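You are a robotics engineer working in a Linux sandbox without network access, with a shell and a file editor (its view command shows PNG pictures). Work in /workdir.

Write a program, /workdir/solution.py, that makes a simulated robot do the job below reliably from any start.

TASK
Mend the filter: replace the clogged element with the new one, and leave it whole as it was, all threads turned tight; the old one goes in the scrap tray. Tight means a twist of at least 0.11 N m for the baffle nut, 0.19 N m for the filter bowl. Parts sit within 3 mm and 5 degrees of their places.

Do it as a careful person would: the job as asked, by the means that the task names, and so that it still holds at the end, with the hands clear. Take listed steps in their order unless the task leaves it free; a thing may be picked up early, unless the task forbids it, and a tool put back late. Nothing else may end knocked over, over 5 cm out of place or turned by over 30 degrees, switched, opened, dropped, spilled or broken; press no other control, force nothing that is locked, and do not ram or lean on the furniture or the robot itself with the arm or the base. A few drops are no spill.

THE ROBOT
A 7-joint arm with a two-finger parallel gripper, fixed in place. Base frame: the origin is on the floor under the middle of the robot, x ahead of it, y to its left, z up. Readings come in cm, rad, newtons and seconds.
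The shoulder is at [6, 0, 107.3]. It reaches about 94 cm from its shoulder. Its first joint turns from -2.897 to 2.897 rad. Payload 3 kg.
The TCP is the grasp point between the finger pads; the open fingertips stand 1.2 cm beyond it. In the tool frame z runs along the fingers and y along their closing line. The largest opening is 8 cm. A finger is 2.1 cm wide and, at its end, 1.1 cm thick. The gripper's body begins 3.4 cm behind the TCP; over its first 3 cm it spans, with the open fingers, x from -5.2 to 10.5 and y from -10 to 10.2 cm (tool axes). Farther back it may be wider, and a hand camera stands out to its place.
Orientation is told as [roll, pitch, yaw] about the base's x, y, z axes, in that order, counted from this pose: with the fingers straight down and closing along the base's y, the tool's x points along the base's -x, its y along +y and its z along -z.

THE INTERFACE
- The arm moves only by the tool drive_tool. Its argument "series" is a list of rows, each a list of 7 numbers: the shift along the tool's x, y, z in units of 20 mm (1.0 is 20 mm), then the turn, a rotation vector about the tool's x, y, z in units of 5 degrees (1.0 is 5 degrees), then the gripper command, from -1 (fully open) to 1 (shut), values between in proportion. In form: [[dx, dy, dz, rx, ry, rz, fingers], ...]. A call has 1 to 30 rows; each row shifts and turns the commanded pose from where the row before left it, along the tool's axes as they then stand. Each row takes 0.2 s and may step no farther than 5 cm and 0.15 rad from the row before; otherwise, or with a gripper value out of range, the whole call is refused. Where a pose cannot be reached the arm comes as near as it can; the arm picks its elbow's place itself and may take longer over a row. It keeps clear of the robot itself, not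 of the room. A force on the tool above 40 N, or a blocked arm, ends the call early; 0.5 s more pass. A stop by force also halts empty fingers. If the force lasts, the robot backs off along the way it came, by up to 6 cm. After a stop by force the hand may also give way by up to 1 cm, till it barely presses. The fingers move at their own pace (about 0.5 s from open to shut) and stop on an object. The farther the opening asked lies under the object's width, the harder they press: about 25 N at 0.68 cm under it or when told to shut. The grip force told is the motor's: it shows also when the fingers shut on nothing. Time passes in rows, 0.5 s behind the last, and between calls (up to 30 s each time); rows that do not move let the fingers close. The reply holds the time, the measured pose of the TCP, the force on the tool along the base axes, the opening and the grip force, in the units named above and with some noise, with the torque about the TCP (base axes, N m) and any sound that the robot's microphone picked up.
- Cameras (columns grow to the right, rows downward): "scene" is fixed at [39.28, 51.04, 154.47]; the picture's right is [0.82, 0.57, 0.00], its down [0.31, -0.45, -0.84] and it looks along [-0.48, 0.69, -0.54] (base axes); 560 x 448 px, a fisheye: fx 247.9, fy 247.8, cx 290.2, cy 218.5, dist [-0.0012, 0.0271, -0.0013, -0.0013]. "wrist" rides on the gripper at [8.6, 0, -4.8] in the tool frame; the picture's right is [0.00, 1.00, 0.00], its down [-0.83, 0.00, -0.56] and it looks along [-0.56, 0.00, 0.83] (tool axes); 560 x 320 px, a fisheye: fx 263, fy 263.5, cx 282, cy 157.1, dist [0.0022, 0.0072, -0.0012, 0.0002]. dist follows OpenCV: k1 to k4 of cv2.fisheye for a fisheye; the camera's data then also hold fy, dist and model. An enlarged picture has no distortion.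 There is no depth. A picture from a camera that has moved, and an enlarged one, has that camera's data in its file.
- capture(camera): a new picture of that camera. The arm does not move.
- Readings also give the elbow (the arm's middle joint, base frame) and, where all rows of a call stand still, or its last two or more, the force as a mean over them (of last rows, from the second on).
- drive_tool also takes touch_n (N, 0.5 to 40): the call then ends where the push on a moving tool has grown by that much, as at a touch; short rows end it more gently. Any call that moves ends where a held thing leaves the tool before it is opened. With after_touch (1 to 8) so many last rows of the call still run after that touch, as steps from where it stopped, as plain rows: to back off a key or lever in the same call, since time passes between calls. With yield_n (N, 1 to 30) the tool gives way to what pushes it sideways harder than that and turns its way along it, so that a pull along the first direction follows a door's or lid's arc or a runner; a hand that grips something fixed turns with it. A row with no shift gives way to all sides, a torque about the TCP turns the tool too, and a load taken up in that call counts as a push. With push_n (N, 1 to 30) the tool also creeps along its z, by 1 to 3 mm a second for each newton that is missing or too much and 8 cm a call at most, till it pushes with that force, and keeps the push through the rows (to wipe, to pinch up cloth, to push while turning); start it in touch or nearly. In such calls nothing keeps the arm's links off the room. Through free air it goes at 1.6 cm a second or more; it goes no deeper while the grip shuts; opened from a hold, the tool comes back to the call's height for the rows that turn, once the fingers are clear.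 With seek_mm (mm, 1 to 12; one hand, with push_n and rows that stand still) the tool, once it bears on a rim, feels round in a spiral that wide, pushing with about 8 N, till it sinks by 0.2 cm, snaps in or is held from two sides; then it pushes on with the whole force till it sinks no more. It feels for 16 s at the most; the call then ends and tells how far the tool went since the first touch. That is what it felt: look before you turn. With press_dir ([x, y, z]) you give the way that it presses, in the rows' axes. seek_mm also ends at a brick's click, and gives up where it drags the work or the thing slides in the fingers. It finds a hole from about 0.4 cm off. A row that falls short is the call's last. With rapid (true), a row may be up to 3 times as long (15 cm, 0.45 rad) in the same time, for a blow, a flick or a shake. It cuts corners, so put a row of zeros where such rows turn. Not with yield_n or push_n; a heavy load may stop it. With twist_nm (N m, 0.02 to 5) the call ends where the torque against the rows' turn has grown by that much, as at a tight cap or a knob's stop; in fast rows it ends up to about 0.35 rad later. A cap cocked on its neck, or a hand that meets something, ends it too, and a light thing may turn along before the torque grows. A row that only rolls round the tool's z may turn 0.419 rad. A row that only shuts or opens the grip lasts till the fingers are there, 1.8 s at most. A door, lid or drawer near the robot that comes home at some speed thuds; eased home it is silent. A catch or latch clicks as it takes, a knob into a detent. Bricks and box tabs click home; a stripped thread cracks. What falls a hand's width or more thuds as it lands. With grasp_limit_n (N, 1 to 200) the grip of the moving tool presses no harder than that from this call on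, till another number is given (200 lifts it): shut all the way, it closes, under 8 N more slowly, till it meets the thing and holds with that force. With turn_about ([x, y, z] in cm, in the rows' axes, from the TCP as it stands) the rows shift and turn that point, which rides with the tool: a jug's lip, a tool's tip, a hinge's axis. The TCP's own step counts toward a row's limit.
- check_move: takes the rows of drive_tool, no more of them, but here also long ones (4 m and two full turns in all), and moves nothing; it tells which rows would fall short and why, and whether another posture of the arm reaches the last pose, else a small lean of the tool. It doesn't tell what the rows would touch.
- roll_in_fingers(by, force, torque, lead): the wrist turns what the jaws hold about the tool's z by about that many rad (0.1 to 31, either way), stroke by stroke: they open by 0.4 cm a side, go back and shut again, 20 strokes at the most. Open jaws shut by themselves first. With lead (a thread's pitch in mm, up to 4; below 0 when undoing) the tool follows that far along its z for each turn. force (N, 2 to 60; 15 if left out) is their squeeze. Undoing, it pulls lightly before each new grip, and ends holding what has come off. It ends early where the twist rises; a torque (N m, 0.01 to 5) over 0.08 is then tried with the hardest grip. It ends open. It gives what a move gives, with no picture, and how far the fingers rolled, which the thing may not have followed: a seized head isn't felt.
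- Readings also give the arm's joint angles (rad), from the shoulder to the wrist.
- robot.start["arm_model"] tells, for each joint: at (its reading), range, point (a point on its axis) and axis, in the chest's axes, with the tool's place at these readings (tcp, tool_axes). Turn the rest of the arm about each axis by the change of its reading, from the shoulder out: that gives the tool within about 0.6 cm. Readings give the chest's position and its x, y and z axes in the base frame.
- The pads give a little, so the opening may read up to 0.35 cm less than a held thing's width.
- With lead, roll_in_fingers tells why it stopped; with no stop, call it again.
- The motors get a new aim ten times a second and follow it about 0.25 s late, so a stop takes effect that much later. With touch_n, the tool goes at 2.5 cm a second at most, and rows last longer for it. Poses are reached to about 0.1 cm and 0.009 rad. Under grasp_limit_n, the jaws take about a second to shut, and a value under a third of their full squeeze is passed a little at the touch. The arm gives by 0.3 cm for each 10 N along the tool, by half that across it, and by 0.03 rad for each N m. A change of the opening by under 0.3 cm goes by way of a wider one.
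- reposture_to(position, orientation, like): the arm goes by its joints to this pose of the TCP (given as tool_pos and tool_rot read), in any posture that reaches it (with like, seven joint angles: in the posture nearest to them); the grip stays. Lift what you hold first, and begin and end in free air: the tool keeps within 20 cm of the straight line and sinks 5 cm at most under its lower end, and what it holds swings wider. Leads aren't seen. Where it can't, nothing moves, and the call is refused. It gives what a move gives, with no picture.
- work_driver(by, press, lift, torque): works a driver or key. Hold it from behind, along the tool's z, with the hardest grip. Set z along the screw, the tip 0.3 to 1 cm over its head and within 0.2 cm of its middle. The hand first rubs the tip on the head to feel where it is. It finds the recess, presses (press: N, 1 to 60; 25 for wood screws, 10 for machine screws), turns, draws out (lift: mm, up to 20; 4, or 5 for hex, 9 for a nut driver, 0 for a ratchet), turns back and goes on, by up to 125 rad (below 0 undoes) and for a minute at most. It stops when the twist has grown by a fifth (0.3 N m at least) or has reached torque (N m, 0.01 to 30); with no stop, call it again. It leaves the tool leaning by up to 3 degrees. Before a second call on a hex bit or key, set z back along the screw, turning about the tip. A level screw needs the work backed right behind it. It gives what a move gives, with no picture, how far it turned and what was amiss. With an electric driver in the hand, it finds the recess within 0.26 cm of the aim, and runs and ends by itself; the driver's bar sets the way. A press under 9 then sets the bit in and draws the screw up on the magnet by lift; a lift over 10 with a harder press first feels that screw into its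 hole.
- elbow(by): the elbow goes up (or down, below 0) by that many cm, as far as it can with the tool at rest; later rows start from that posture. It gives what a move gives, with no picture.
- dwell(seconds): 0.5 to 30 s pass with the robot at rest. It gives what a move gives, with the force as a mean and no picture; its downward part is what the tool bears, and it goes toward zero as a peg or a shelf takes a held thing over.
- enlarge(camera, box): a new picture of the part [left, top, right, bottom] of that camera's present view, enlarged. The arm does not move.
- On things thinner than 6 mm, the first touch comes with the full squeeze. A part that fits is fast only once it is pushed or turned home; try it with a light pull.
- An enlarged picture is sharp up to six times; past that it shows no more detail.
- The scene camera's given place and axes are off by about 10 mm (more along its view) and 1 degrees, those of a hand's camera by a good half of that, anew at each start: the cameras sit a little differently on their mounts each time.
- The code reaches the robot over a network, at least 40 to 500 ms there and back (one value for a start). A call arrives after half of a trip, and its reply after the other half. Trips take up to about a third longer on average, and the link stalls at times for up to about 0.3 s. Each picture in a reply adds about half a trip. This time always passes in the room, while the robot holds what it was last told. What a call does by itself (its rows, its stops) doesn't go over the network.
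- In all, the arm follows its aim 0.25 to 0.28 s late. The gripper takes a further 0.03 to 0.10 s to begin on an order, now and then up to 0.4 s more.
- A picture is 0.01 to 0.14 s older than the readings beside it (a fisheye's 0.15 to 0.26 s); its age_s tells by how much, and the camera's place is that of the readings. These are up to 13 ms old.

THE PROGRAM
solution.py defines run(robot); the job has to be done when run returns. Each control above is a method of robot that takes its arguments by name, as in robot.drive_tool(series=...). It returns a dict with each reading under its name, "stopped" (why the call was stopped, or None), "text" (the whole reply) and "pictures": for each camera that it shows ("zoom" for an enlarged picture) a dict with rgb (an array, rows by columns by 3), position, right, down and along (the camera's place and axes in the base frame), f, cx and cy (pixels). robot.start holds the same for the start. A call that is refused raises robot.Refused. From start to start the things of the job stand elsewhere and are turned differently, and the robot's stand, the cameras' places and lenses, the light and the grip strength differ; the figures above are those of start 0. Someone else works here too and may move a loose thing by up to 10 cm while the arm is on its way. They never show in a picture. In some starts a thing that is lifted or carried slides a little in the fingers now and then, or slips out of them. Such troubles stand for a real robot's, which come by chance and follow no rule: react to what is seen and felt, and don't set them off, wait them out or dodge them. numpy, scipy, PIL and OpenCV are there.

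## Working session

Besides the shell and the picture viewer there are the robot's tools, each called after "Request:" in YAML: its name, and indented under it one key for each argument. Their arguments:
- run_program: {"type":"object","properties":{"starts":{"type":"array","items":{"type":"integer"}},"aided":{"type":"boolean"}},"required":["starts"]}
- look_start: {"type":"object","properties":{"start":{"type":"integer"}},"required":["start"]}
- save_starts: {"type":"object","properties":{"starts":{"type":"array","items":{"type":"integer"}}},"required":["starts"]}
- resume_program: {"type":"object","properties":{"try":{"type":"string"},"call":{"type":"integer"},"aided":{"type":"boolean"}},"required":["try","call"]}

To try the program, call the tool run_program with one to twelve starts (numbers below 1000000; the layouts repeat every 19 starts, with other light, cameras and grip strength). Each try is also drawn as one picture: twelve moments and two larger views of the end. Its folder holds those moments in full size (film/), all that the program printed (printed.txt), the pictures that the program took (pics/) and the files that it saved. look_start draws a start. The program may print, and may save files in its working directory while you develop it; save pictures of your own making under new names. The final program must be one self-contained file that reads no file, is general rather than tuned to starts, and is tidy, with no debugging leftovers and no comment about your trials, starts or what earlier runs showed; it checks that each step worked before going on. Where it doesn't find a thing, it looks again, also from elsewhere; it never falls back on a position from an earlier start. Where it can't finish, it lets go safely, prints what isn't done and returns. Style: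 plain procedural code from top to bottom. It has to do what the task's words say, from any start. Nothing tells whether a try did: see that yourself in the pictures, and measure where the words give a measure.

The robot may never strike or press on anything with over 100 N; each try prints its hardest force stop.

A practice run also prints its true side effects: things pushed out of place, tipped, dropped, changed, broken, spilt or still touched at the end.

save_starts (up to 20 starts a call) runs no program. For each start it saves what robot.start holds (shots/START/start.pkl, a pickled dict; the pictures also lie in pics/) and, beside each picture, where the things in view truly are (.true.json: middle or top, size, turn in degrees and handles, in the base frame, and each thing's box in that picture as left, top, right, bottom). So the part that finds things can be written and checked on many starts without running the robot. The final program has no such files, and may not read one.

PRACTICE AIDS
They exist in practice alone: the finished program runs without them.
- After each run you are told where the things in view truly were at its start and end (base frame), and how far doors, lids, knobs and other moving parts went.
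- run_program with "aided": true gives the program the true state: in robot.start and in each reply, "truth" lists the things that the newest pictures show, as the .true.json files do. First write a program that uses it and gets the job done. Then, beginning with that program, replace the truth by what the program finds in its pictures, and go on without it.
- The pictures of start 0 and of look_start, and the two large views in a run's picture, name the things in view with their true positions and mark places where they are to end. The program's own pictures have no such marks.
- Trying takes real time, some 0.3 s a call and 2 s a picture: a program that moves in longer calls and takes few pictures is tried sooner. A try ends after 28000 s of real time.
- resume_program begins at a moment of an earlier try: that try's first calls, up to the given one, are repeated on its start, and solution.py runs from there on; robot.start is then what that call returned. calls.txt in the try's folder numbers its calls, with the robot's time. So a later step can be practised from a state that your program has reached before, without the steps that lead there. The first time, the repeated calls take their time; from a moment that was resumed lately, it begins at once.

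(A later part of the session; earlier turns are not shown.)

```bash
cd /workdir; cat dev/src/1_head.py dev/src/2_move.py
```

```text
"""Mend the air filter: bowl and baffle nut off, old element to the tray, new one in, nut and bowl tight.

Lengths are in cm, angles in rad. Everything is found with the wrist camera, whose mount is first
calibrated on the four screws of the filter's base plate.
"""
from contextlib import suppress

import cv2
import numpy as np
from scipy.optimize import least_squares
from scipy.spatial.transform import Rotation

UP = np.array([0.0, 0.0, 1.0])
FLAT = np.array([1.0, 1.0, 0.0])
SHOULDER = np.array([6.0, 0.0, 107.3])
YAW_LOW, YAW_HIGH = -1.4, 2.6  # the wrist's stroke, counted from the arm's bearing

# Colours, as multiples of the bench's grey.
BLACK, WHITE, BROWN = np.array([0.36, 0.36, 0.38]), np.array([1.6, 1.6, 1.55]), np.array([0.7, 0.45, 0.3])
SLATE, BRASS, GLASS = np.array([0.5, 0.5, 0.52]), np.array([1.4, 1.05, 0.5]), np.array([0.7, 0.76, 0.77])

# The loose parts are bodies of revolution. "solids" and "glass" are their outlines as (radius, height over
# the foot), "grip" is the height at which they are held and "width" their width there, "seat" is the foot's
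# height over the bench when fitted, "tilts" are the leans at which they can lie, "lead" is the thread's
# pitch and "tight" the twist to be felt at its end (N m).
BOWL, NUT, OLD, NEW = "filter bowl", "baffle nut", "clogged element", "new element"
TUBE = dict(length=4.0, radius=1.4, width=2.75, grip=3.05, seat=5.6, tilts=(0, np.pi / 2))
SLEEVE, BORE = [(0.92, 0), (1.4, 0), (1.4, 4), (0.92, 4)], [(0.92, 4), (0.92, 0)]
PARTS = {
    BOWL: dict(length=9.2, radius=2.8, width=4.9, grip=6.4, seat=5.6, tilts=(0, 1.64), lead=0.2, tight=0.27,
               solids=[(SLATE, [(2.2, 0), (2.74, 0), (2.74, 2.0), (2.2, 2.0), (2.2, 0)]),
                       (BRASS, [(0, 8.1), (0.55, 8.1), (0.55, 8.6), (0.33, 8.6), (0.33, 9.2), (0, 9.2)])],
               glass=[(2.42, 2.0), (2.42, 4.3), (2.42, 6.6), (2.25, 7.3), (1.75, 7.85), (0.6, 8.1)]),
    NUT: dict(length=1.9, radius=1.7, width=2.35, grip=1.9, seat=9.6, tilts=(0, 1.87, np.pi), lead=0.1, tight=0.17,
              solids=[(BLACK, [(0, 0), (1.7, 0), (1.7, 0.3), (1.2, 0.3), (1.2, 1.9), (0, 1.9)])]),
    OLD: dict(TUBE, solids=[(BROWN, SLEEVE), (0.35 * BROWN, BORE)]),
    NEW: dict(TUBE, solids=[(WHITE, SLEEVE), (0.35 * WHITE, BORE)]),
}
THREAD = 0.6  # length of both threads
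STUD_TOP = 10.3
SCREWS, SCREW_TOP = np.array([[-3.8, -5.8], [-3.8, 5.8], [3.8, 5.8], [3.8, -5.8]]), 1.1
PLATE, TRAY = (5.0, 7.0, 0.6), (6.0, 8.0, 3.0)  # half depth, half width, height

arm = {}   # latest readings, commanded pose, camera mount, and what the hand holds
room = {}  # what has been found on the bench


class Setback(Exception):
    """A step did not work out; it may be tried again."""


class Impasse(Setback):
    """A part is nowhere to be seen or cannot be reached; more tries are of little use."""


# ---------------------------------------------------------------- geometry

def unit(v):
    return v / np.linalg.norm(v, axis=-1, keepdims=True)


def wrap(angle):
    return (angle + np.pi) % (2 * np.pi) - np.pi


def angle_from(cosine):
    return np.arccos(np.clip(cosine, -1, 1))


def apart(a, b):
    """Distance as seen from above."""
    return np.linalg.norm((a - b) * FLAT, axis=-1)


def heading(yaw):
    """The level directions along and to the left of a yaw."""
    return np.array([[np.cos(yaw), np.sin(yaw), 0], [-np.sin(yaw), np.cos(yaw), 0]])


def bearing(point):
    return np.arctan2(point[..., 1] - SHOULDER[1], point[..., 0] - SHOULDER[0])


def across(axis):
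    """Two directions square to an axis."""
    first = unit(np.cross(axis, [0.6, 0.8, 0.05]))
    return np.array([first, np.cross(axis, first)])


def lattice(centre, axes, half_a, half_b, step):
    a, b = (np.arange(-round(half / step), round(half / step) + 1) * step for half in (half_a, half_b))
    return centre + a[:, None, None] * axes[0] + b[None, :, None] * axes[1]


def tool_axes(yaw, pitch=0.0, roll=0.0):
    """Fingers down at pitch 0; a positive pitch lifts the camera's side of the hand."""
    angles = np.stack(np.broadcast_arrays(roll, pitch, yaw), -1)
    return Rotation.from_euler("xyz", angles).as_matrix() * [-1, 1, -1]


def wrist_yaw(yaw, point):
    """The same yaw, counted so that it lies in the last joint's range at that point."""
    middle = bearing(point) + 0.75
    return middle + wrap(yaw - middle)


def angles_of(point, axes):
    _, pitch, yaw = Rotation.from_matrix(axes * [-1, 1, -1]).as_euler("xyz")
    return wrist_yaw(yaw, point), pitch


def spokes(axis):
    turn = np.linspace(0, 2 * np.pi, 25)
    return np.c_[np.cos(turn), np.sin(turn)] @ across(axis)


def skin(name, foot, axis):
    """Points on a part's surface."""
    part = PARTS[name]
    outline = [point for _, line in part["solids"] for point in line] + part.get("glass", [])
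    rim = spokes(axis)[::2]
    return np.concatenate([foot + height * axis + radius * rim for radius, height in outline])


def foot_height(name, axis):
    """Height of a part's foot over the surface that it rests on."""
    return -skin(name, np.zeros(3), axis)[:, 2].min()


def middle_of(name):
    foot, axis = room["parts"][name]
    return foot + axis * PARTS[name]["length"] / 2


# ---------------------------------------------------------------- obstacles

def block(centre, yaw, half, top, radius=0.0, lean=0.0):
    """An obstacle that stands on the bench: a rectangle, grown by a radius, that may lean back."""
    return dict(centre=centre, axes=heading(yaw), half=np.array(half), top=top, radius=radius, lean=lean)


def walls(centre, yaw, half, top, thick):
    """The four sides of a rectangle."""
    ahead, left = heading(yaw) * (np.array(half) - thick / 2)[:, None]
    return ([block(centre + side * ahead, yaw, (thick / 2, half[1]), top) for side in (-1, 1)]
            + [block(centre + side * left, yaw, (half[0], thick / 2), top) for side in (-1, 1)])


def filter_blocks():
    """The filter's head, ports, neck and stud, and the parts that are on it."""
    base, yaw = room["base"], room["yaw"]
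    blocks = [block(base, yaw, (3.1, 3.1), 5.7), block(base, yaw, (1.1, 5.8), 4.2),
              block(base, yaw, (0, 0), 6.5, 2.3), block(base, yaw, (0, 0), STUD_TOP, 0.8)]
    for name in room["fitted"]:
        part = PARTS[name]
        blocks.append(block(base, yaw, (0, 0), part["seat"] + part["length"], part["radius"]))
    return blocks


def fixtures():
    """All obstacles but the loose parts."""
    base, yaw = room["base"], room["yaw"]
    return (filter_blocks() + room["leaflet"] + walls(*room["tray"], np.add(TRAY[:2], 0.15), TRAY[2], 0.9)
            + walls(base, yaw, PLATE[:2], PLATE[2], 0.2)
            + [block(base + screw, 0, (0, 0), SCREW_TOP, 0.5) for screw in SCREWS @ heading(yaw)])


def part_block(name):
    """A loose part as an obstacle."""
    part, (foot, axis) = PARTS[name], room["parts"][name]
    top = skin(name, foot, axis)[:, 2].max() - room["base"][2]
    if abs(axis[2]) > 0.7:
        return block(foot, 0, (0, 0), top, part["radius"])
    return block(middle_of(name), np.arctan2(axis[1], axis[0]), (part["length"] / 2 + 0.3, part["radius"]), top)


def obstacles(but=None):
    return fixtures() + [part_block(name) for name in room["parts"] if name != but]


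def distance_to(blocks, points):
    """How far each point is from the nearest obstacle."""
    nearest = np.full(points.shape[:-1], 99.0)
    height = points[..., 2] - room["base"][2]
    for b in blocks:
        local = (points - b["centre"]) @ b["axes"].T
        local[..., 0] -= b["lean"] * height
        beside = np.linalg.norm(np.maximum(np.abs(local) - b["half"], 0), axis=-1) - b["radius"]
        nearest = np.minimum(nearest, np.hypot(np.maximum(beside, 0), np.maximum(height - b["top"], 0)))
    return nearest


def in_tray(point, margin=0.0):
    centre, yaw = room["tray"]
    return bool(np.all(np.abs(heading(yaw) @ (point - centre)) < np.array(TRAY[:2]) - margin))


def floor_at(point):
    """Height of whatever bears a loose part there: bench, tray or base plate."""
    on_plate = np.all(np.abs(heading(room["yaw"]) @ (point - room["base"])) < PLATE[:2])
    return room["base"][2] + (0.55 if on_plate or in_tray(point) else 0.0)


def inside_bench(point):
    """Distance from the bench's edge, below zero beyond it."""
    return cv2.pointPolygonTest(room["bench"], (float(point[0]), float(point[1])), True)


def body_points():
    """The gripper's body and its camera, in the tool's axes."""
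    points = []
    for back, front, half in ((-5.2, 3.2, 10.2), (3.2, 10.5, 3.0)):
        xs, ys = np.linspace(back, front, 7), np.linspace(-half, half, int(1.5 * half) + 1)
        points += [[x, y, z] for x in xs for y in ys for z in (-3.4, -6.5, -9.5)
                   if z == -3.4 or x in (back, front) or abs(y) == half]
    return np.array(points)


BODY = body_points()
FINGER = np.array([[x, y, z] for z, thick in ((1.2, 1.1), (0, 1.4), (-1.2, 1.8), (-3.4, 2.9))
                   for x in (-1.05, 0, 1.05) for y in (0, thick)])


def finger_points(opening, side):
    """One finger, in the tool's axes."""
    return (FINGER + np.multiply.outer(opening, [[0, 0.5, 0]])) * [1, side, 1]


def carried(local, points, axes):
    """Where points that ride with the tool are, for each of several poses."""
    return points[:, None] + local @ axes.transpose(0, 2, 1)


def wrist_of(points, axes, towards):
    """The middle of the wrist, which stands off the tool's axis on the side that the arm comes from."""
    along, inward = axes[..., 2], towards - points
    return points - 21 * along + 8.8 * unit(inward - along * (inward * along).sum(-1, keepdims=True))


def stretch_at(points, axes):
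    """How far the wrist has to be from the shoulder at several poses."""
    return np.linalg.norm(wrist_of(points, axes, SHOULDER) - SHOULDER, axis=1)


def hand_at(points, axes, opening):
    """Spheres that cover the fingers, the gripper's body and the wrist at several poses: (centres, radii)."""
    pieces = [(finger_points(opening, 1), 0.2), (finger_points(opening, -1), 0.2), (BODY, 0.5),
              (np.outer([-12, -17, -21], UP), 6.4)]
    wrist = wrist_of(points, axes, SHOULDER + 30 * UP)
    centres = [carried(local, points, axes) for local, _ in pieces] + [wrist[:, None]]
    radii = [np.full(local.shape[-2], radius) for local, radius in pieces] + [[8]]
    return np.concatenate(centres, 1), np.concatenate(radii)


def room_beside(blocks, hand):
    return (distance_to(blocks, hand[0]) - hand[1]).min(1)


def room_below(floor, hand):
    return (hand[0][..., 2] - floor - hand[1]).min(1)


# ---------------------------------------------------------------- moving

def note(reply):
    """Keep a reply's readings."""
    roll, pitch, yaw = reply["tool_rot"]
    arm.update(point=np.array(reply["tool_pos"], float), axes=tool_axes(yaw, pitch, roll), gap=reply["finger_gap"],
               force=reply["wrist_force"], joints=reply["joint angles"])
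    return reply


def rows_for(poses, opening):
    """The rows that take the commanded pose through the given poses."""
    rows, (point, axes) = [], arm["aim"]
    for new_point, new_axes in poses:
        turn = np.degrees(Rotation.from_matrix(axes.T @ new_axes).as_rotvec())
        rows.append([*((new_point - point) @ axes / 2).tolist(), *(turn / 5).tolist(), float(1 - opening / 4)])
        point, axes = new_point, new_axes
    return rows


def drive(robot, poses, **options):
    """One call of drive_tool. Keeps track of the commanded pose, and notices when a held part is lost."""
    reply = note(robot.drive_tool(series=rows_for(poses, arm["opening"]), **options))
    (start, _), (point, axes) = arm["aim"], poses[-1]
    stopped = reply["stopped"] or ""
    if "row's line" in stopped and np.linalg.norm(point - start) > 0.01:
        way = unit(point - start)
        point = start + way * (way @ (arm["point"] - start))
    elif stopped or np.linalg.norm(point - arm["point"]) > 0.7:
        point, axes = arm["point"], arm["axes"]
    elif "push_n" in options:
        point = point * FLAT + arm["point"] * UP
    elif np.linalg.norm(reply["wrist_force"]) < 2:
        point = point + 0.4 * (arm["point"] - point)
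        axes = axes @ Rotation.from_rotvec(0.4 * Rotation.from_matrix(axes.T @ arm["axes"]).as_rotvec()).as_matrix()
    arm["aim"] = point, axes
    if arm["held"] and (arm["gap"] < 1.2 or "left the tool" in stopped):
        name, arm["held"] = arm["held"]["name"], None
        room["parts"][name] = arm["point"] * FLAT + room["base"] * UP, UP
        raise Setback(f"the {name} slipped out of the fingers")
    return reply


def line(begin, end, step, turn):
    """Poses along a straight line between two (point, yaw, pitch)."""
    count = int(max(1, np.ceil(np.linalg.norm(end[0] - begin[0]) / step),
                    np.ceil(np.hypot(end[1] - begin[1], end[2] - begin[2]) / turn)))
    poses = []
    for share in np.arange(1, count + 1) / count:
        point, yaw, pitch = (a + share * (b - a) for a, b in zip(begin, end))
        poses.append((point, tool_axes(yaw, pitch)))
    return poses


def aim_now():
    return (arm["aim"][0], *angles_of(*arm["aim"]))


def follow(robot, poses, touch=None):
    """Go through the poses. With touch (N), stop at a contact and tell whether there was one."""
    for first in range(0, len(poses), 30):
        stopped = drive(robot, poses[first:first + 30], **({"touch_n": touch} if touch else {}))["stopped"]
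        if stopped and touch and "out of reach" not in stopped:
            return True
        if stopped:
            raise Setback(f"a move was stopped ({stopped})")
    return False


def move(robot, point, yaw=None, pitch=None, touch=None):
    """Move in a straight line; with touch, gently."""
    begin = aim_now()
    end = (point, begin[1] if yaw is None else yaw, begin[2] if pitch is None else pitch)
    return follow(robot, line(begin, end, 0.3 if touch else 2.0 if arm["held"] else 4.0, 0.11), touch)


def settle(robot, point, yaw, pitch=0.0):
    """Bring the tool to a nearby pose as exactly as the arm can."""
    for _ in range(5):
        move(robot, point, yaw, pitch)
        if apart(arm["point"], point) < 0.08:
            return


def set_fingers(robot, opening):
    """Open the fingers that wide, which lets go of a held part, or shut them with 0."""
    if opening > 0:
        arm["held"] = None
    arm["opening"] = min(opening, 8.0)
    drive(robot, [arm["aim"]] * 3)


def spin(robot, angle, rise=0.0, rate=0.4, **options):
    """Turn the tool about its own axis, anticlockwise from above, while it rises."""
    point, axes = arm["aim"]
    count = int(max(1, np.ceil(abs(angle) / rate)))
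    poses = [(point - axes[:, 2] * rise * share, axes @ Rotation.from_euler("z", -angle * share).as_matrix())
             for share in np.arange(1, count + 1) / count]
    return drive(robot, poses, **options)


def route(end, step, turn):
    """Points and axes from here to a (point, yaw, pitch), drawn in where the way would overstretch the arm."""
    points, axes = (np.array(column) for column in zip(arm["aim"], *line(aim_now(), end, step, turn)))
    stretch = stretch_at(points, axes)
    excess = np.maximum(stretch - np.maximum(np.linspace(stretch[0], stretch[-1], len(points)), 68), 0)
    return points - 1.1 * excess[:, None] * unit((points - SHOULDER) * FLAT), axes


def in_reach(robot, point, yaw, pitch):
    """Whether the arm gets to that pose, coming from above, with a little to spare."""
    points, axes = route((point + 6 * UP + 0.6 * heading(bearing(point))[0], yaw, pitch), 15, 0.5)
    poses = [*zip(points[1:], axes[1:]), (points[-1] - 6 * UP, axes[-1])]
    return "would fall short" not in robot.check_move(series=rows_for(poses, arm["opening"]))


def travel(robot, point, yaw, pitch=0.0):
    """Go to a pose over the obstacles. A held part is carried low, so that it cannot fall far."""
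    blocks, held, bench = obstacles(), arm["held"], room["base"][2]
    points, axes = route((point, yaw, pitch), 2.0 if held else 3.0, 0.11)
    points[1:-1, 2] = points[:, 2].min() if held else points[:, 2].max()
    tight = np.arange(len(points))
    while tight.size:
        hand = hand_at(points[tight], axes[tight], max(arm["gap"], arm["opening"]))
        spare = np.minimum(room_beside(blocks, hand), room_below(bench + 0.5, hand))
        if held:
            load = carried(skin(**held), points[tight], axes[tight]), 0.4
            spare = np.minimum.reduce([spare, room_beside(blocks, load), room_below(bench + 0.5, load)])
        tight = tight[spare < (1.2 if held else 1.6)]
        points[tight, 2] += 0.3
    rows_apart = np.abs(np.subtract.outer(*2 * [np.arange(len(points))]))
    points[:, 2] = (points[:, 2] - 2.5 * np.maximum(rows_apart - 1, 0)).max(1)
    if points[0, 2] > arm["aim"][0][2] + 0.1:
        move(robot, points[0])
    follow(robot, list(zip(points, axes))[1:])
    safe = max(point[2], bench + 12)
    if points[-1, 2] > safe + 0.1:
        move(robot, point * FLAT + safe * UP)
    if min(points[-1, 2], safe) > point[2] + 0.1 and move(robot, point, touch=6):
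        raise Setback("the hand met something on its way down")


def rise_to(robot, height):
    """Lift the hand gently to at least that height over the bench."""
    if arm["point"][2] < room["base"][2] + height:
        move(robot, arm["aim"][0] * FLAT + (room["base"][2] + height) * UP, touch=15)


def unwind_wrist(robot):
    """If the wrist has turned over, bring it back to its plain posture, high over the bench."""
    if abs(arm["joints"][4]) > 1.3 or arm["joints"][5] < 0.3:
        with suppress(Setback):
            rise_to(robot, 34)
        turn = float(bearing(room["base"]))
        point = SHOULDER * FLAT + 50 * heading(turn)[0] + (room["base"][2] + 35) * UP
        note(robot.reposture_to(position=point.tolist(), orientation=[0, 0, turn], like=[turn, 0, 0, 2.2, 0, 1, 0]))
        arm["aim"] = arm["point"], arm["axes"]
```

```bash
cd /workdir; cat dev/src/4_job.py
```

```text
# ---------------------------------------------------------------- picking and placing

PITCHES = np.arange(-9, 10) * 0.09


def fan(point, first_yaw, pitches):
    """The ways in which the hand could be held at a point: (yaws, pitches, tool axes)."""
    yaws, pitches = np.meshgrid(wrist_yaw(first_yaw + np.arange(24) * np.pi / 12, point), pitches)
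    return yaws.ravel(), pitches.ravel(), tool_axes(yaws.ravel(), pitches.ravel())


def best_in_reach(robot, costs, points, yaws, pitches):
    """The number of the cheapest pose that the arm reaches, or None.

    Poses cost more if they stretch the arm, wind up the last joint or bend the wrist backwards.
    """
    stretch, turns = stretch_at(points, tool_axes(yaws, pitches)), yaws - bearing(points)
    backwards = 0.2 - np.sin(pitches) * np.cos(turns) - 0.0106 * apart(points, SHOULDER)
    costs = costs + 0.1 * np.maximum(stretch - 68, 0) + 0.03 * np.abs(turns - 0.3) + 5 * np.maximum(backwards, 0)
    usable = np.flatnonzero(np.isfinite(costs) & (stretch < 73) & (turns > -1.9) & (turns < 3.5))
    for number in usable[np.argsort(costs[usable])][:60]:
        if in_reach(robot, points[number], yaws[number], pitches[number]):
            return number
    return None


def as_held(name, axis):
    """A part's axis in the tool's axes, once the fingers have squared it. An element may go either end up."""
    axis = unit(axis * np.where(np.abs(axis[..., 1:2]) < 0.7, [1, 0, 1], [0, 1, 0]))
    return axis * np.where((name in (OLD, NEW)) & (axis[..., 2:] > 0), -1, 1)


def plan_grasp(robot, name, may_shift, pitches):
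    """A grasp from which a part can be stood up, or None: point, yaw, pitch, opening and the parts in its way."""
    part, (foot, axis), middle = PARTS[name], room["parts"][name], middle_of(name)
    floor = floor_at(middle)
    yaws, pitches, axes = fan(middle, np.arctan2(axis[1], axis[0]) if abs(axis[2]) < 0.7 else bearing(middle), pitches)
    held = as_held(name, axis @ axes)
    agreement, square, tilt = (axis @ axes * held).sum(1), held[:, 1] == 0, angle_from(-held[:, 2])
    offset = (part["grip"] - part["length"] / 2) * (square & (axis[2] > -0.7))
    points = middle + np.outer(np.sign(agreement) * offset, axis)
    points[:, 2] = np.maximum(points[:, 2], floor + 0.35 + 1.2 * np.cos(pitches) + 1.05 * np.abs(np.sin(pitches)))
    inside = (skin(name, foot, axis) - points[:, None]) @ axes
    openings = np.minimum(8, 2 * np.abs(inside[..., 1]).max(1) + 1.8)
    hand = hand_at(points, axes, openings)

    verticals = tool_axes(0, PITCHES)[:, 2]
    verticals = verticals[(BODY @ verticals.T).min(0) + part["grip"] > 0.2]
    skew, lean_left = angle_from(np.abs(agreement)), angle_from((held @ verticals.T).max(1))
    costs = (2 * lean_left + 1.5 * skew + 0.25 * (pitches ** 2 + np.minimum(tilt ** 2, 2))
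             + (1.5 if "lead" in part else 0.3) * (tilt > 0.01))
    fits = np.where(square, skew < 0.55, (skew < 0.3) & (part["length"] < 6)) & (inside[..., 2].min(1) > -3.25)
    costs[~fits | (room_below(floor, hand) <= 0)] = np.inf
    spare = {other: room_beside([part_block(other)], hand) for other in room["parts"] if other != name}
    for other, beside in [(None, room_beside(fixtures(), hand)), *spare.items()]:
        costs += np.where(beside > 0, 0.4 * np.maximum(1.5 - beside, 0) ** 2, 4 if other and may_shift else np.inf)
    best = best_in_reach(robot, costs, points, yaws, pitches)
    if best is None:
        return None
    return points[best], yaws[best], pitches[best], openings[best], [o for o in spare if spare[o][best] <= 0]


def open_space(points, but=None):
    """How far points on the bench are from the obstacles and from a strip along the bench's edge."""
    return np.minimum(distance_to(obstacles(but), points), [inside_bench(point) - 3 for point in points])


def plan_drag(robot, name, way):
    """The pose in which the shut fingertips, or the rim of the bowl that they hold, bear on a part; or None."""
    below, held = middle_of(name) * FLAT + room["base"] * UP, arm["held"]
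    yaws, pitches, axes = fan(below, bearing(below), PITCHES)
    tips, costs = 1.2 * axes[..., 2] - 1.05 * np.sign(pitches)[:, None] * axes[..., 0], pitches ** 2
    if held:
        lean = axes @ held["axis"]
        tips = axes @ held["foot"] + PARTS[BOWL]["radius"] * unit(lean * lean[:, 2:] - 1.001 * UP)
        costs = np.where((lean[:, 2] > 0.05) & (lean[:, 2] < 0.9), lean[:, 2], np.inf)
    points = below * FLAT + skin(name, *room["parts"][name])[:, 2].max() * UP - tips
    hands = [hand_at(points + share * way, axes, arm["gap"] if held else 0.0) for share in (0, 0.5, 1)]
    spare = np.min([(room_beside(obstacles(but=name), hand), room_below(below[2], hand)) for hand in hands], (0, 1))
    costs += np.where(spare > 0.3, 0.4 * np.maximum(1.5 - spare, 0) ** 2, np.inf)
    best = best_in_reach(robot, costs, points, yaws, pitches)
    return None if best is None else (points[best], yaws[best], pitches[best])


def drag_clear(robot, name):
    """Press on a part that cannot be grasped where it lies, and draw it into the open.

    The shut fingertips do that; where they don't reach, the bowl is held out aslant as a rake.
    """
    below = middle_of(name) * FLAT + room["base"] * UP
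    way = max(max(6, apart(below, SHOULDER) - 84) * spokes(UP),
              key=lambda way: np.minimum(open_space(np.linspace(below, below + way, 5), name), 6).sum()
              - 2 * max(apart(below + way, SHOULDER) - 70, 0))
    plan = plan_drag(robot, name, way)
    if plan is None and name != BOWL and BOWL in room["parts"] and pick(robot, BOWL, False, [-0.63]):
        plan = plan_drag(robot, name, way)
    if plan is None:
        raise Impasse(f"the {name} is out of the hand's reach")
    point, yaw, pitch = plan
    set_fingers(robot, 0)
    travel(robot, point + 1.5 * UP, yaw, pitch)
    if move(robot, point - UP, touch=2):
        poses = [(arm["aim"][0] + min(share, 1) * way, arm["aim"][1]) for share in np.arange(1, 28) / 24]
        drive(robot, poses, push_n=2 if arm["held"] else 3, press_dir=(-UP @ arm["axes"]).tolist())
        foot, axis = room["parts"][name]
        room["parts"][name] = foot + way, axis
    move(robot, arm["aim"][0] + 2 * UP, touch=10)
    if arm["held"]:
        put_down(robot, free_places())


def still_there(robot, name):
    """Look at a part from close by, and correct its pose if it is seen where it was."""
    score, foot, axis = refine(for_part(look(robot), name), name, *room["parts"][name])
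    if score < 0.5 or apart(foot, room["parts"][name][0]) > 0.6 + 0.08 * PARTS[name]["length"]:
        return False
    room["parts"][name] = foot, axis
    return True


def take_hold(robot, name, foot, axis):
    """Shut the fingers on a part, which centres it. Tells whether they hold it; if not, they open again."""
    part, opening = PARTS[name], arm["opening"]
    set_fingers(robot, 0)
    if not part["width"] - 0.7 < arm["gap"] < part["width"] + 1.5:
        set_fingers(robot, opening)
        return False
    middle = (foot + axis * part["length"] / 2 - arm["point"]) @ arm["axes"] * [1, 0, 1]
    axis = as_held(name, axis @ arm["axes"])
    arm["held"] = dict(name=name, foot=middle - axis * part["length"] / 2, axis=axis)
    room["parts"].pop(name, None)
    return True


def pick(robot, name, may_shift=True, pitches=PITCHES):
    """Find a loose part and take it, looking again from just above it. Tells whether it was found."""
    doubted = room["base"]
    for _ in range(8):
        if not locate(robot, name):
            return False
        grasp = plan_grasp(robot, name, may_shift, pitches)
        if grasp is None:
            drag_clear(robot, name)
            continue
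        point, yaw, pitch, opening, in_the_way = grasp
        if in_the_way:
            if pick(robot, in_the_way[0], may_shift=False):
                put_down(robot, free_places())
            continue
        rise = skin(name, *room["parts"][name])[:, 2].max() + 3.2 - point[2] - 8 * min(pitch, 0)
        before = middle_of(name)
        set_fingers(robot, opening)
        travel(robot, point + rise * UP, yaw, pitch)
        if not still_there(robot, name) and apart(before, doubted) > 0.5:
            doubted = before
            continue
        point = point + (middle_of(name) - before) * FLAT
        settle(robot, point + rise * UP, yaw, pitch)
        if move(robot, point, touch=4) or not take_hold(robot, name, *room["parts"][name]):
            move(robot, point + rise * UP)
            break
        move(robot, arm["aim"][0] + 1.5 * UP, touch=10)
        return True
    raise Setback(f"the {name} could not be grasped")


def free_places():
    """Open places on the bench near the filter, the best first. The arm's way to each loose part is kept free."""
    points = lattice(room["base"], heading(room["yaw"]), 30, 30, 2.0).reshape(-1, 3)
    space = open_space(points)
    too_far = np.maximum(apart(points, SHOULDER) - 68, 0)
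    merit = np.minimum(space, 8) - 0.15 * apart(points, room["base"]) - 0.5 * too_far
    for foot, _ in room["parts"].values():
        lane = np.clip(apart(foot, SHOULDER) - 70, 0, 12) * heading(bearing(foot))[0]
        merit -= 0.4 * np.maximum(17 - np.minimum(apart(points, foot), apart(points, foot - lane)), 0)
    return [points[i] for i in np.argsort(-merit) if space[i] > 3.5 and not in_tray(points[i])]


def plan_release(robot, place):
    """The pose that stands the held part on a place, as nearly upright as may be, or None.

    Gives point, yaw and pitch, the lean that the part has then, and the room that is left under the hand.
    """
    held = arm["held"]
    upright = np.clip(np.arctan2(held["axis"][0], -held["axis"][2]), PITCHES[0], PITCHES[-1])
    yaws, pitches, axes = fan(place, aim_now()[1], np.r_[PITCHES, upright])
    points = place - axes @ held["foot"] * FLAT - np.outer((axes[:, 2] @ skin(**held).T).min(1), UP)
    hand = hand_at(points, axes, min(8, arm["gap"] + 2.2))
    beside, below = room_beside(obstacles(), hand), room_below(floor_at(place), hand)
    leans_left = angle_from(axes[:, 2] @ held["axis"])
    turns = np.abs(yaws - aim_now()[1])
    costs = 8 * leans_left + 0.4 * np.maximum(2 - beside, 0) + 0.05 * turns + 0.1 * np.abs(pitches)
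    costs[(beside < 0.3) | (below < -0.4)] = np.inf
    points -= np.outer(np.minimum(below, 0), UP)
    best = best_in_reach(robot, costs, points, yaws, pitches)
    return None if best is None else (points[best], yaws[best], pitches[best], leans_left[best], below[best])


def put_down(robot, places):
    """Set the held part down at the first place that will do."""
    name, opening = arm["held"]["name"], arm["gap"] + 2.2
    for place in places[:12]:
        place = place * FLAT + floor_at(place) * UP
        plan = plan_release(robot, place)
        if plan:
            break
    else:
        raise Setback(f"there is no place to put the {name} down")
    point, yaw, pitch, _, below = plan
    travel(robot, point + 2.5 * UP, yaw, pitch)
    move(robot, point - np.clip(below, 0, 0.6) * UP, touch=2.5)
    set_fingers(robot, arm["gap"] + 0.6)
    set_fingers(robot, opening)
    room["parts"][name] = place, UP
    move(robot, arm["aim"][0] + 4 * UP)


# ---------------------------------------------------------------- work on the filter

def grip_point(name, above):
    """Where the fingers take a part that is on the filter, so far above its seat."""
    return room["base"] + (PARTS[name]["seat"] + above + PARTS[name]["grip"]) * UP


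def regrip(robot, name, turn, above):
    """Open, turn the wrist, centre on the filter's axis and shut. Tells whether the part is in the fingers."""
    yaw = bearing(room["base"]) + turn
    set_fingers(robot, PARTS[name]["width"] + 1.6)
    spin(robot, yaw - aim_now()[1])
    settle(robot, grip_point(name, above), yaw)
    return take_hold(robot, name, room["base"] + (PARTS[name]["seat"] + above) * UP, UP)


def reach_for_fitted(robot, name, turn, above):
    """Bring the open fingers down round a part on the filter."""
    yaw, part = bearing(room["base"]) + turn, PARTS[name]
    over = grip_point(name, above + part["length"] - part["grip"] + 3)
    travel(robot, over + 2 * UP, yaw)
    set_fingers(robot, 2 * part["radius"] + 2)
    settle(robot, over, yaw)
    if move(robot, grip_point(name, above), touch=6):
        raise Setback(f"the fingers met something on their way to the {name}")


def is_fast(robot):
    """Pull lightly at the held part. If it comes along, it stays 0.6 cm higher."""
    point = arm["aim"][0]
    for rise in (0.15, 0.3, 0.45, 0.6):
        move(robot, point + rise * UP)
        if arm["force"][2] < -4:
            move(robot, point)
            return True
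    return False


def unscrew(robot, name, above):
    """Turn a part off its thread and end holding it. Tells whether it was there at all."""
    stroke = YAW_HIGH - YAW_LOW
    rise = PARTS[name]["lead"] * stroke / (2 * np.pi)
    for count in range(20):
        if not regrip(robot, name, YAW_LOW, min(above + count * rise, THREAD)):
            return False
        move(robot, arm["aim"][0] + 0.08 * UP)
        spin(robot, stroke, rise, twist_nm=1.0)
        if not is_fast(robot):
            return True
    raise Setback(f"the {name} does not come off")


def take_from_filter(robot, name):
    """Free a part that is on the filter and lift it clear. Tells whether it was there."""
    threaded = "lead" in PARTS[name]
    above = 0 if name in room["fitted"] else THREAD
    room["fitted"].add(name)
    reach_for_fitted(robot, name, YAW_LOW if threaded else 0, above)
    there = unscrew(robot, name, above) if threaded else regrip(robot, name, 0, above)
    room["fitted"].remove(name)
    if there:
        top = room["base"][2] + max(b["top"] for b in filter_blocks())
        if move(robot, arm["aim"][0] * FLAT + (top + 1.7 - arm["held"]["foot"] @ arm["axes"][2]) * UP, touch=12):
            set_fingers(robot, arm["gap"] + 2)
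            raise Setback(f"the {name} caught on its way up")
    return there


def fetch(robot, name):
    """End holding a part so that it can go onto the filter; if need be it is first stood up in the open.

    Gives the hand's yaw and pitch for fitting it.
    """
    for _ in range(8):
        if not (pick(robot, name) or take_from_filter(robot, name)):
            raise Impasse(f"the {name} was not found")
        if "lead" not in PARTS[name]:
            plan = plan_release(robot, room["base"] + PARTS[name]["seat"] * UP)
            if plan and plan[3] < 0.03:
                return plan[1:3]
        elif arm["held"]["axis"][2] < -0.998:
            return bearing(room["base"]) + YAW_HIGH, 0.0
        put_down(robot, free_places())
    raise Setback(f"the {name} could not be stood up")


def tighten(robot, name):
    """Turn on in small steps. Tells whether the wanted twist was felt three times, or the thread's hard end."""
    tight, felt = PARTS[name]["tight"], 0
    for _ in range(24):
        twist = spin(robot, -0.035)["moment"][2]
        felt += twist > tight
        if felt == 3 or twist > 1.45 * tight:
            return True
    return False


def feel_in(robot, push):
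    """Press the held part down and feel round until it sinks or is held from two sides."""
    drive(robot, [arm["aim"]] * 3, push_n=push, seek_mm=3, press_dir=(-UP @ arm["axes"]).tolist())


def lower_onto_filter(robot, name, above, yaw, pitch):
    """Bring the held part over the filter's axis and down until it bears, at about that height over its seat."""
    point = room["base"] + (PARTS[name]["seat"] + above) * UP - tool_axes(yaw, pitch) @ arm["held"]["foot"]
    top = max(b["top"] for b in filter_blocks())
    over = point + (top + 2.2 - PARTS[name]["seat"] - above) * UP
    travel(robot, over, yaw, pitch)
    settle(robot, over, yaw, pitch)
    if over[2] - point[2] > 3:
        if move(robot, point + 2 * UP, touch=3):
            raise Setback(f"the {name} caught on the filter")
        settle(robot, point + 2 * UP, yaw, pitch)
    if not move(robot, point - 0.8 * UP, touch=3):
        raise Setback(f"the {name} did not meet its seat")


def take_off(robot, name):
    """Take a part off the filter and set it down: the old element in the tray, the others on the bench."""
    expected = name in room["fitted"]
    if not expected and name in room["parts"]:
        return
    if name == OLD:
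        find_tray(robot)
    if take_from_filter(robot, name):
        put_down(robot, [room["tray"][0]] if name == OLD else free_places())
    elif expected:
        raise Setback(f"the {name} is not on the filter")


def scrap(robot, name):
    """See that the old element is in the tray, and bring it there if it is not."""
    for _ in range(4):
        find_tray(robot)
        if not locate(robot, name):
            raise Impasse(f"the {name} was not found")
        if in_tray(middle_of(name), 1.3):
            return
        if pick(robot, name):
            put_down(robot, [room["tray"][0]])
    raise Setback(f"the {name} does not stay in the tray")


def off_seat(robot, name):
    """How far a part on the filter seems to be from its seat, in two views; infinite if it isn't seen there."""
    foot, misses = room["base"] + PARTS[name]["seat"] * UP, []
    middle = foot + PARTS[name]["length"] / 2 * UP
    for turn in (0, 1.5):
        travel(robot, *viewpoint(robot, middle, 17, turn, 0.6))
        score, seen, _ = match(for_part(look(robot), name), name, middle, [UP], 1.8, 0.05, floor=foot[2])
        misses.append(apart(seen, foot) if score > 0.35 else np.inf)
    return np.mean(misses)


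def fit_element(robot, name):
    """Put the new element over the stud and see that it is down on its seat."""
    lower_onto_filter(robot, name, 0, *fetch(robot, name))
    feel_in(robot, 4)
    room["fitted"].add(name)
    set_fingers(robot, 4.8)
    for turn in (1.5, 0, 1.5, None):
        if off_seat(robot, name) < 0.25:
            return
        if turn is not None:
            reach_for_fitted(robot, name, turn, 0.3)
            if not regrip(robot, name, turn, 0.3):
                break
            move(robot, grip_point(name, -1.2), touch=5)
            set_fingers(robot, 4.8)
    room["fitted"].remove(name)
    raise Setback(f"the {name} is not on its seat")


def screw_on(robot, name):
    """Start a part on its thread, run it down and turn it tight."""
    part, stroke = PARTS[name], YAW_HIGH - YAW_LOW
    room["fitted"].discard(name)
    yaw, pitch = fetch(robot, name)
    for count in range(3):
        lower_onto_filter(robot, name, THREAD, yaw, pitch)
        if count:
            feel_in(robot, 6)
        spin(robot, -stroke, rate=0.3, push_n=4, twist_nm=0.15)
        if is_fast(robot):
            break
    else:
        raise Setback(f"the {name} does not take its thread")
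    room["fitted"].add(name)
    feed, wound = part["lead"] / (2 * np.pi), bearing(room["base"]) + YAW_HIGH
    sunk = feed * (wound - aim_now()[1])
    for _ in range(20):
        if not regrip(robot, name, YAW_HIGH, max(THREAD - sunk, 0)):
            room["fitted"].remove(name)
            raise Setback(f"the {name} fell off its thread")
        stopped = spin(robot, -stroke, -feed * stroke, 0.25, twist_nm=0.45 * part["tight"])["stopped"]
        sunk += feed * (wound - aim_now()[1])
        if stopped and regrip(robot, name, 0.5, max(THREAD - sunk, 0)) and tighten(robot, name):
            break
    else:
        raise Setback(f"the {name} does not get tight")
    if sunk < 0.7 * THREAD:
        unscrew(robot, name, THREAD - sunk)
        room["fitted"].remove(name)
        raise Setback(f"the {name} jammed before the end of its thread")
    set_fingers(robot, 2 * part["radius"] + 2)
    move(robot, grip_point(name, 6))


# ---------------------------------------------------------------- the job

def holds_loose_part():
    return arm["held"] and arm["held"]["name"] not in room["fitted"]


def clear_hand(robot):
    """Put down whatever is held, or leave it on the filter if it is fast there, and lift the hand."""
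    with suppress(Setback, robot.Refused):
        if holds_loose_part():
            put_down(robot, free_places())
    with suppress(Setback, robot.Refused):
        if holds_loose_part():
            move(robot, arm["point"] * FLAT + (room["base"][2] + 2) * UP, touch=2.5)
    set_fingers(robot, max(arm["gap"] + 2, 5))
    with suppress(Setback, robot.Refused):
        rise_to(robot, 20)
    with suppress(Setback, robot.Refused):
        unwind_wrist(robot)


def attempt(robot, step, name):
    """Look round and run a step, again if it meets a setback. Tells whether it worked."""
    tries = 9
    while tries > 0:
        try:
            look_round(robot, name)
            step(robot, name)
            return True
        except (Setback, robot.Refused) as trouble:
            print(f"{name}: {trouble}")
            tries -= 5 if isinstance(trouble, Impasse) else 1
            clear_hand(robot)
    return False


def mend(robot):
    """Do the steps in their order. Gives the list of what is not done."""
    survey(robot)
    steps = [(take_off, BOWL, "take the bowl off"), (take_off, NUT, "take the baffle nut off"),
             (take_off, OLD, "take the clogged element out"), (scrap, OLD, None),
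             (fit_element, NEW, "put the new element in"), (screw_on, NUT, "screw the baffle nut tight"),
             (screw_on, BOWL, "screw the bowl tight")]
    left = []
    for index, (step, name, words) in enumerate(steps):
        if not attempt(robot, step, name) and words:
            left = [words for _, _, words in steps[index:] if words]
            break
    if OLD in room["fitted"] or not attempt(robot, scrap, OLD):
        left.append("put the clogged element in the scrap tray")
    clear_hand(robot)
    return left


def run(robot):
    note(robot.start)
    lens = robot.start["pictures"]["wrist"]
    camera_axes = Rotation.from_matrix([lens["right"], lens["down"], lens["along"]]).as_matrix()
    arm.update(aim=(arm["point"], arm["axes"]), opening=8.0, held=None, lens=lens,
               mount=((lens["position"] - arm["point"]) @ arm["axes"], camera_axes @ arm["axes"]))
    shade = np.log(lens["rgb"].reshape(-1, 3).astype(np.float32) + 10)
    arm["grey"] = np.median(shade - shade.mean(1, keepdims=True), axis=0)
    room.update(fitted={OLD, NUT, BOWL}, parts={})
    try:
        left = mend(robot)
    except (Setback, robot.Refused) as trouble:
        left = [f"the rest of the job ({trouble})"]
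    print("Not done: " + "; ".join(left) if left else "The filter is mended.")
```

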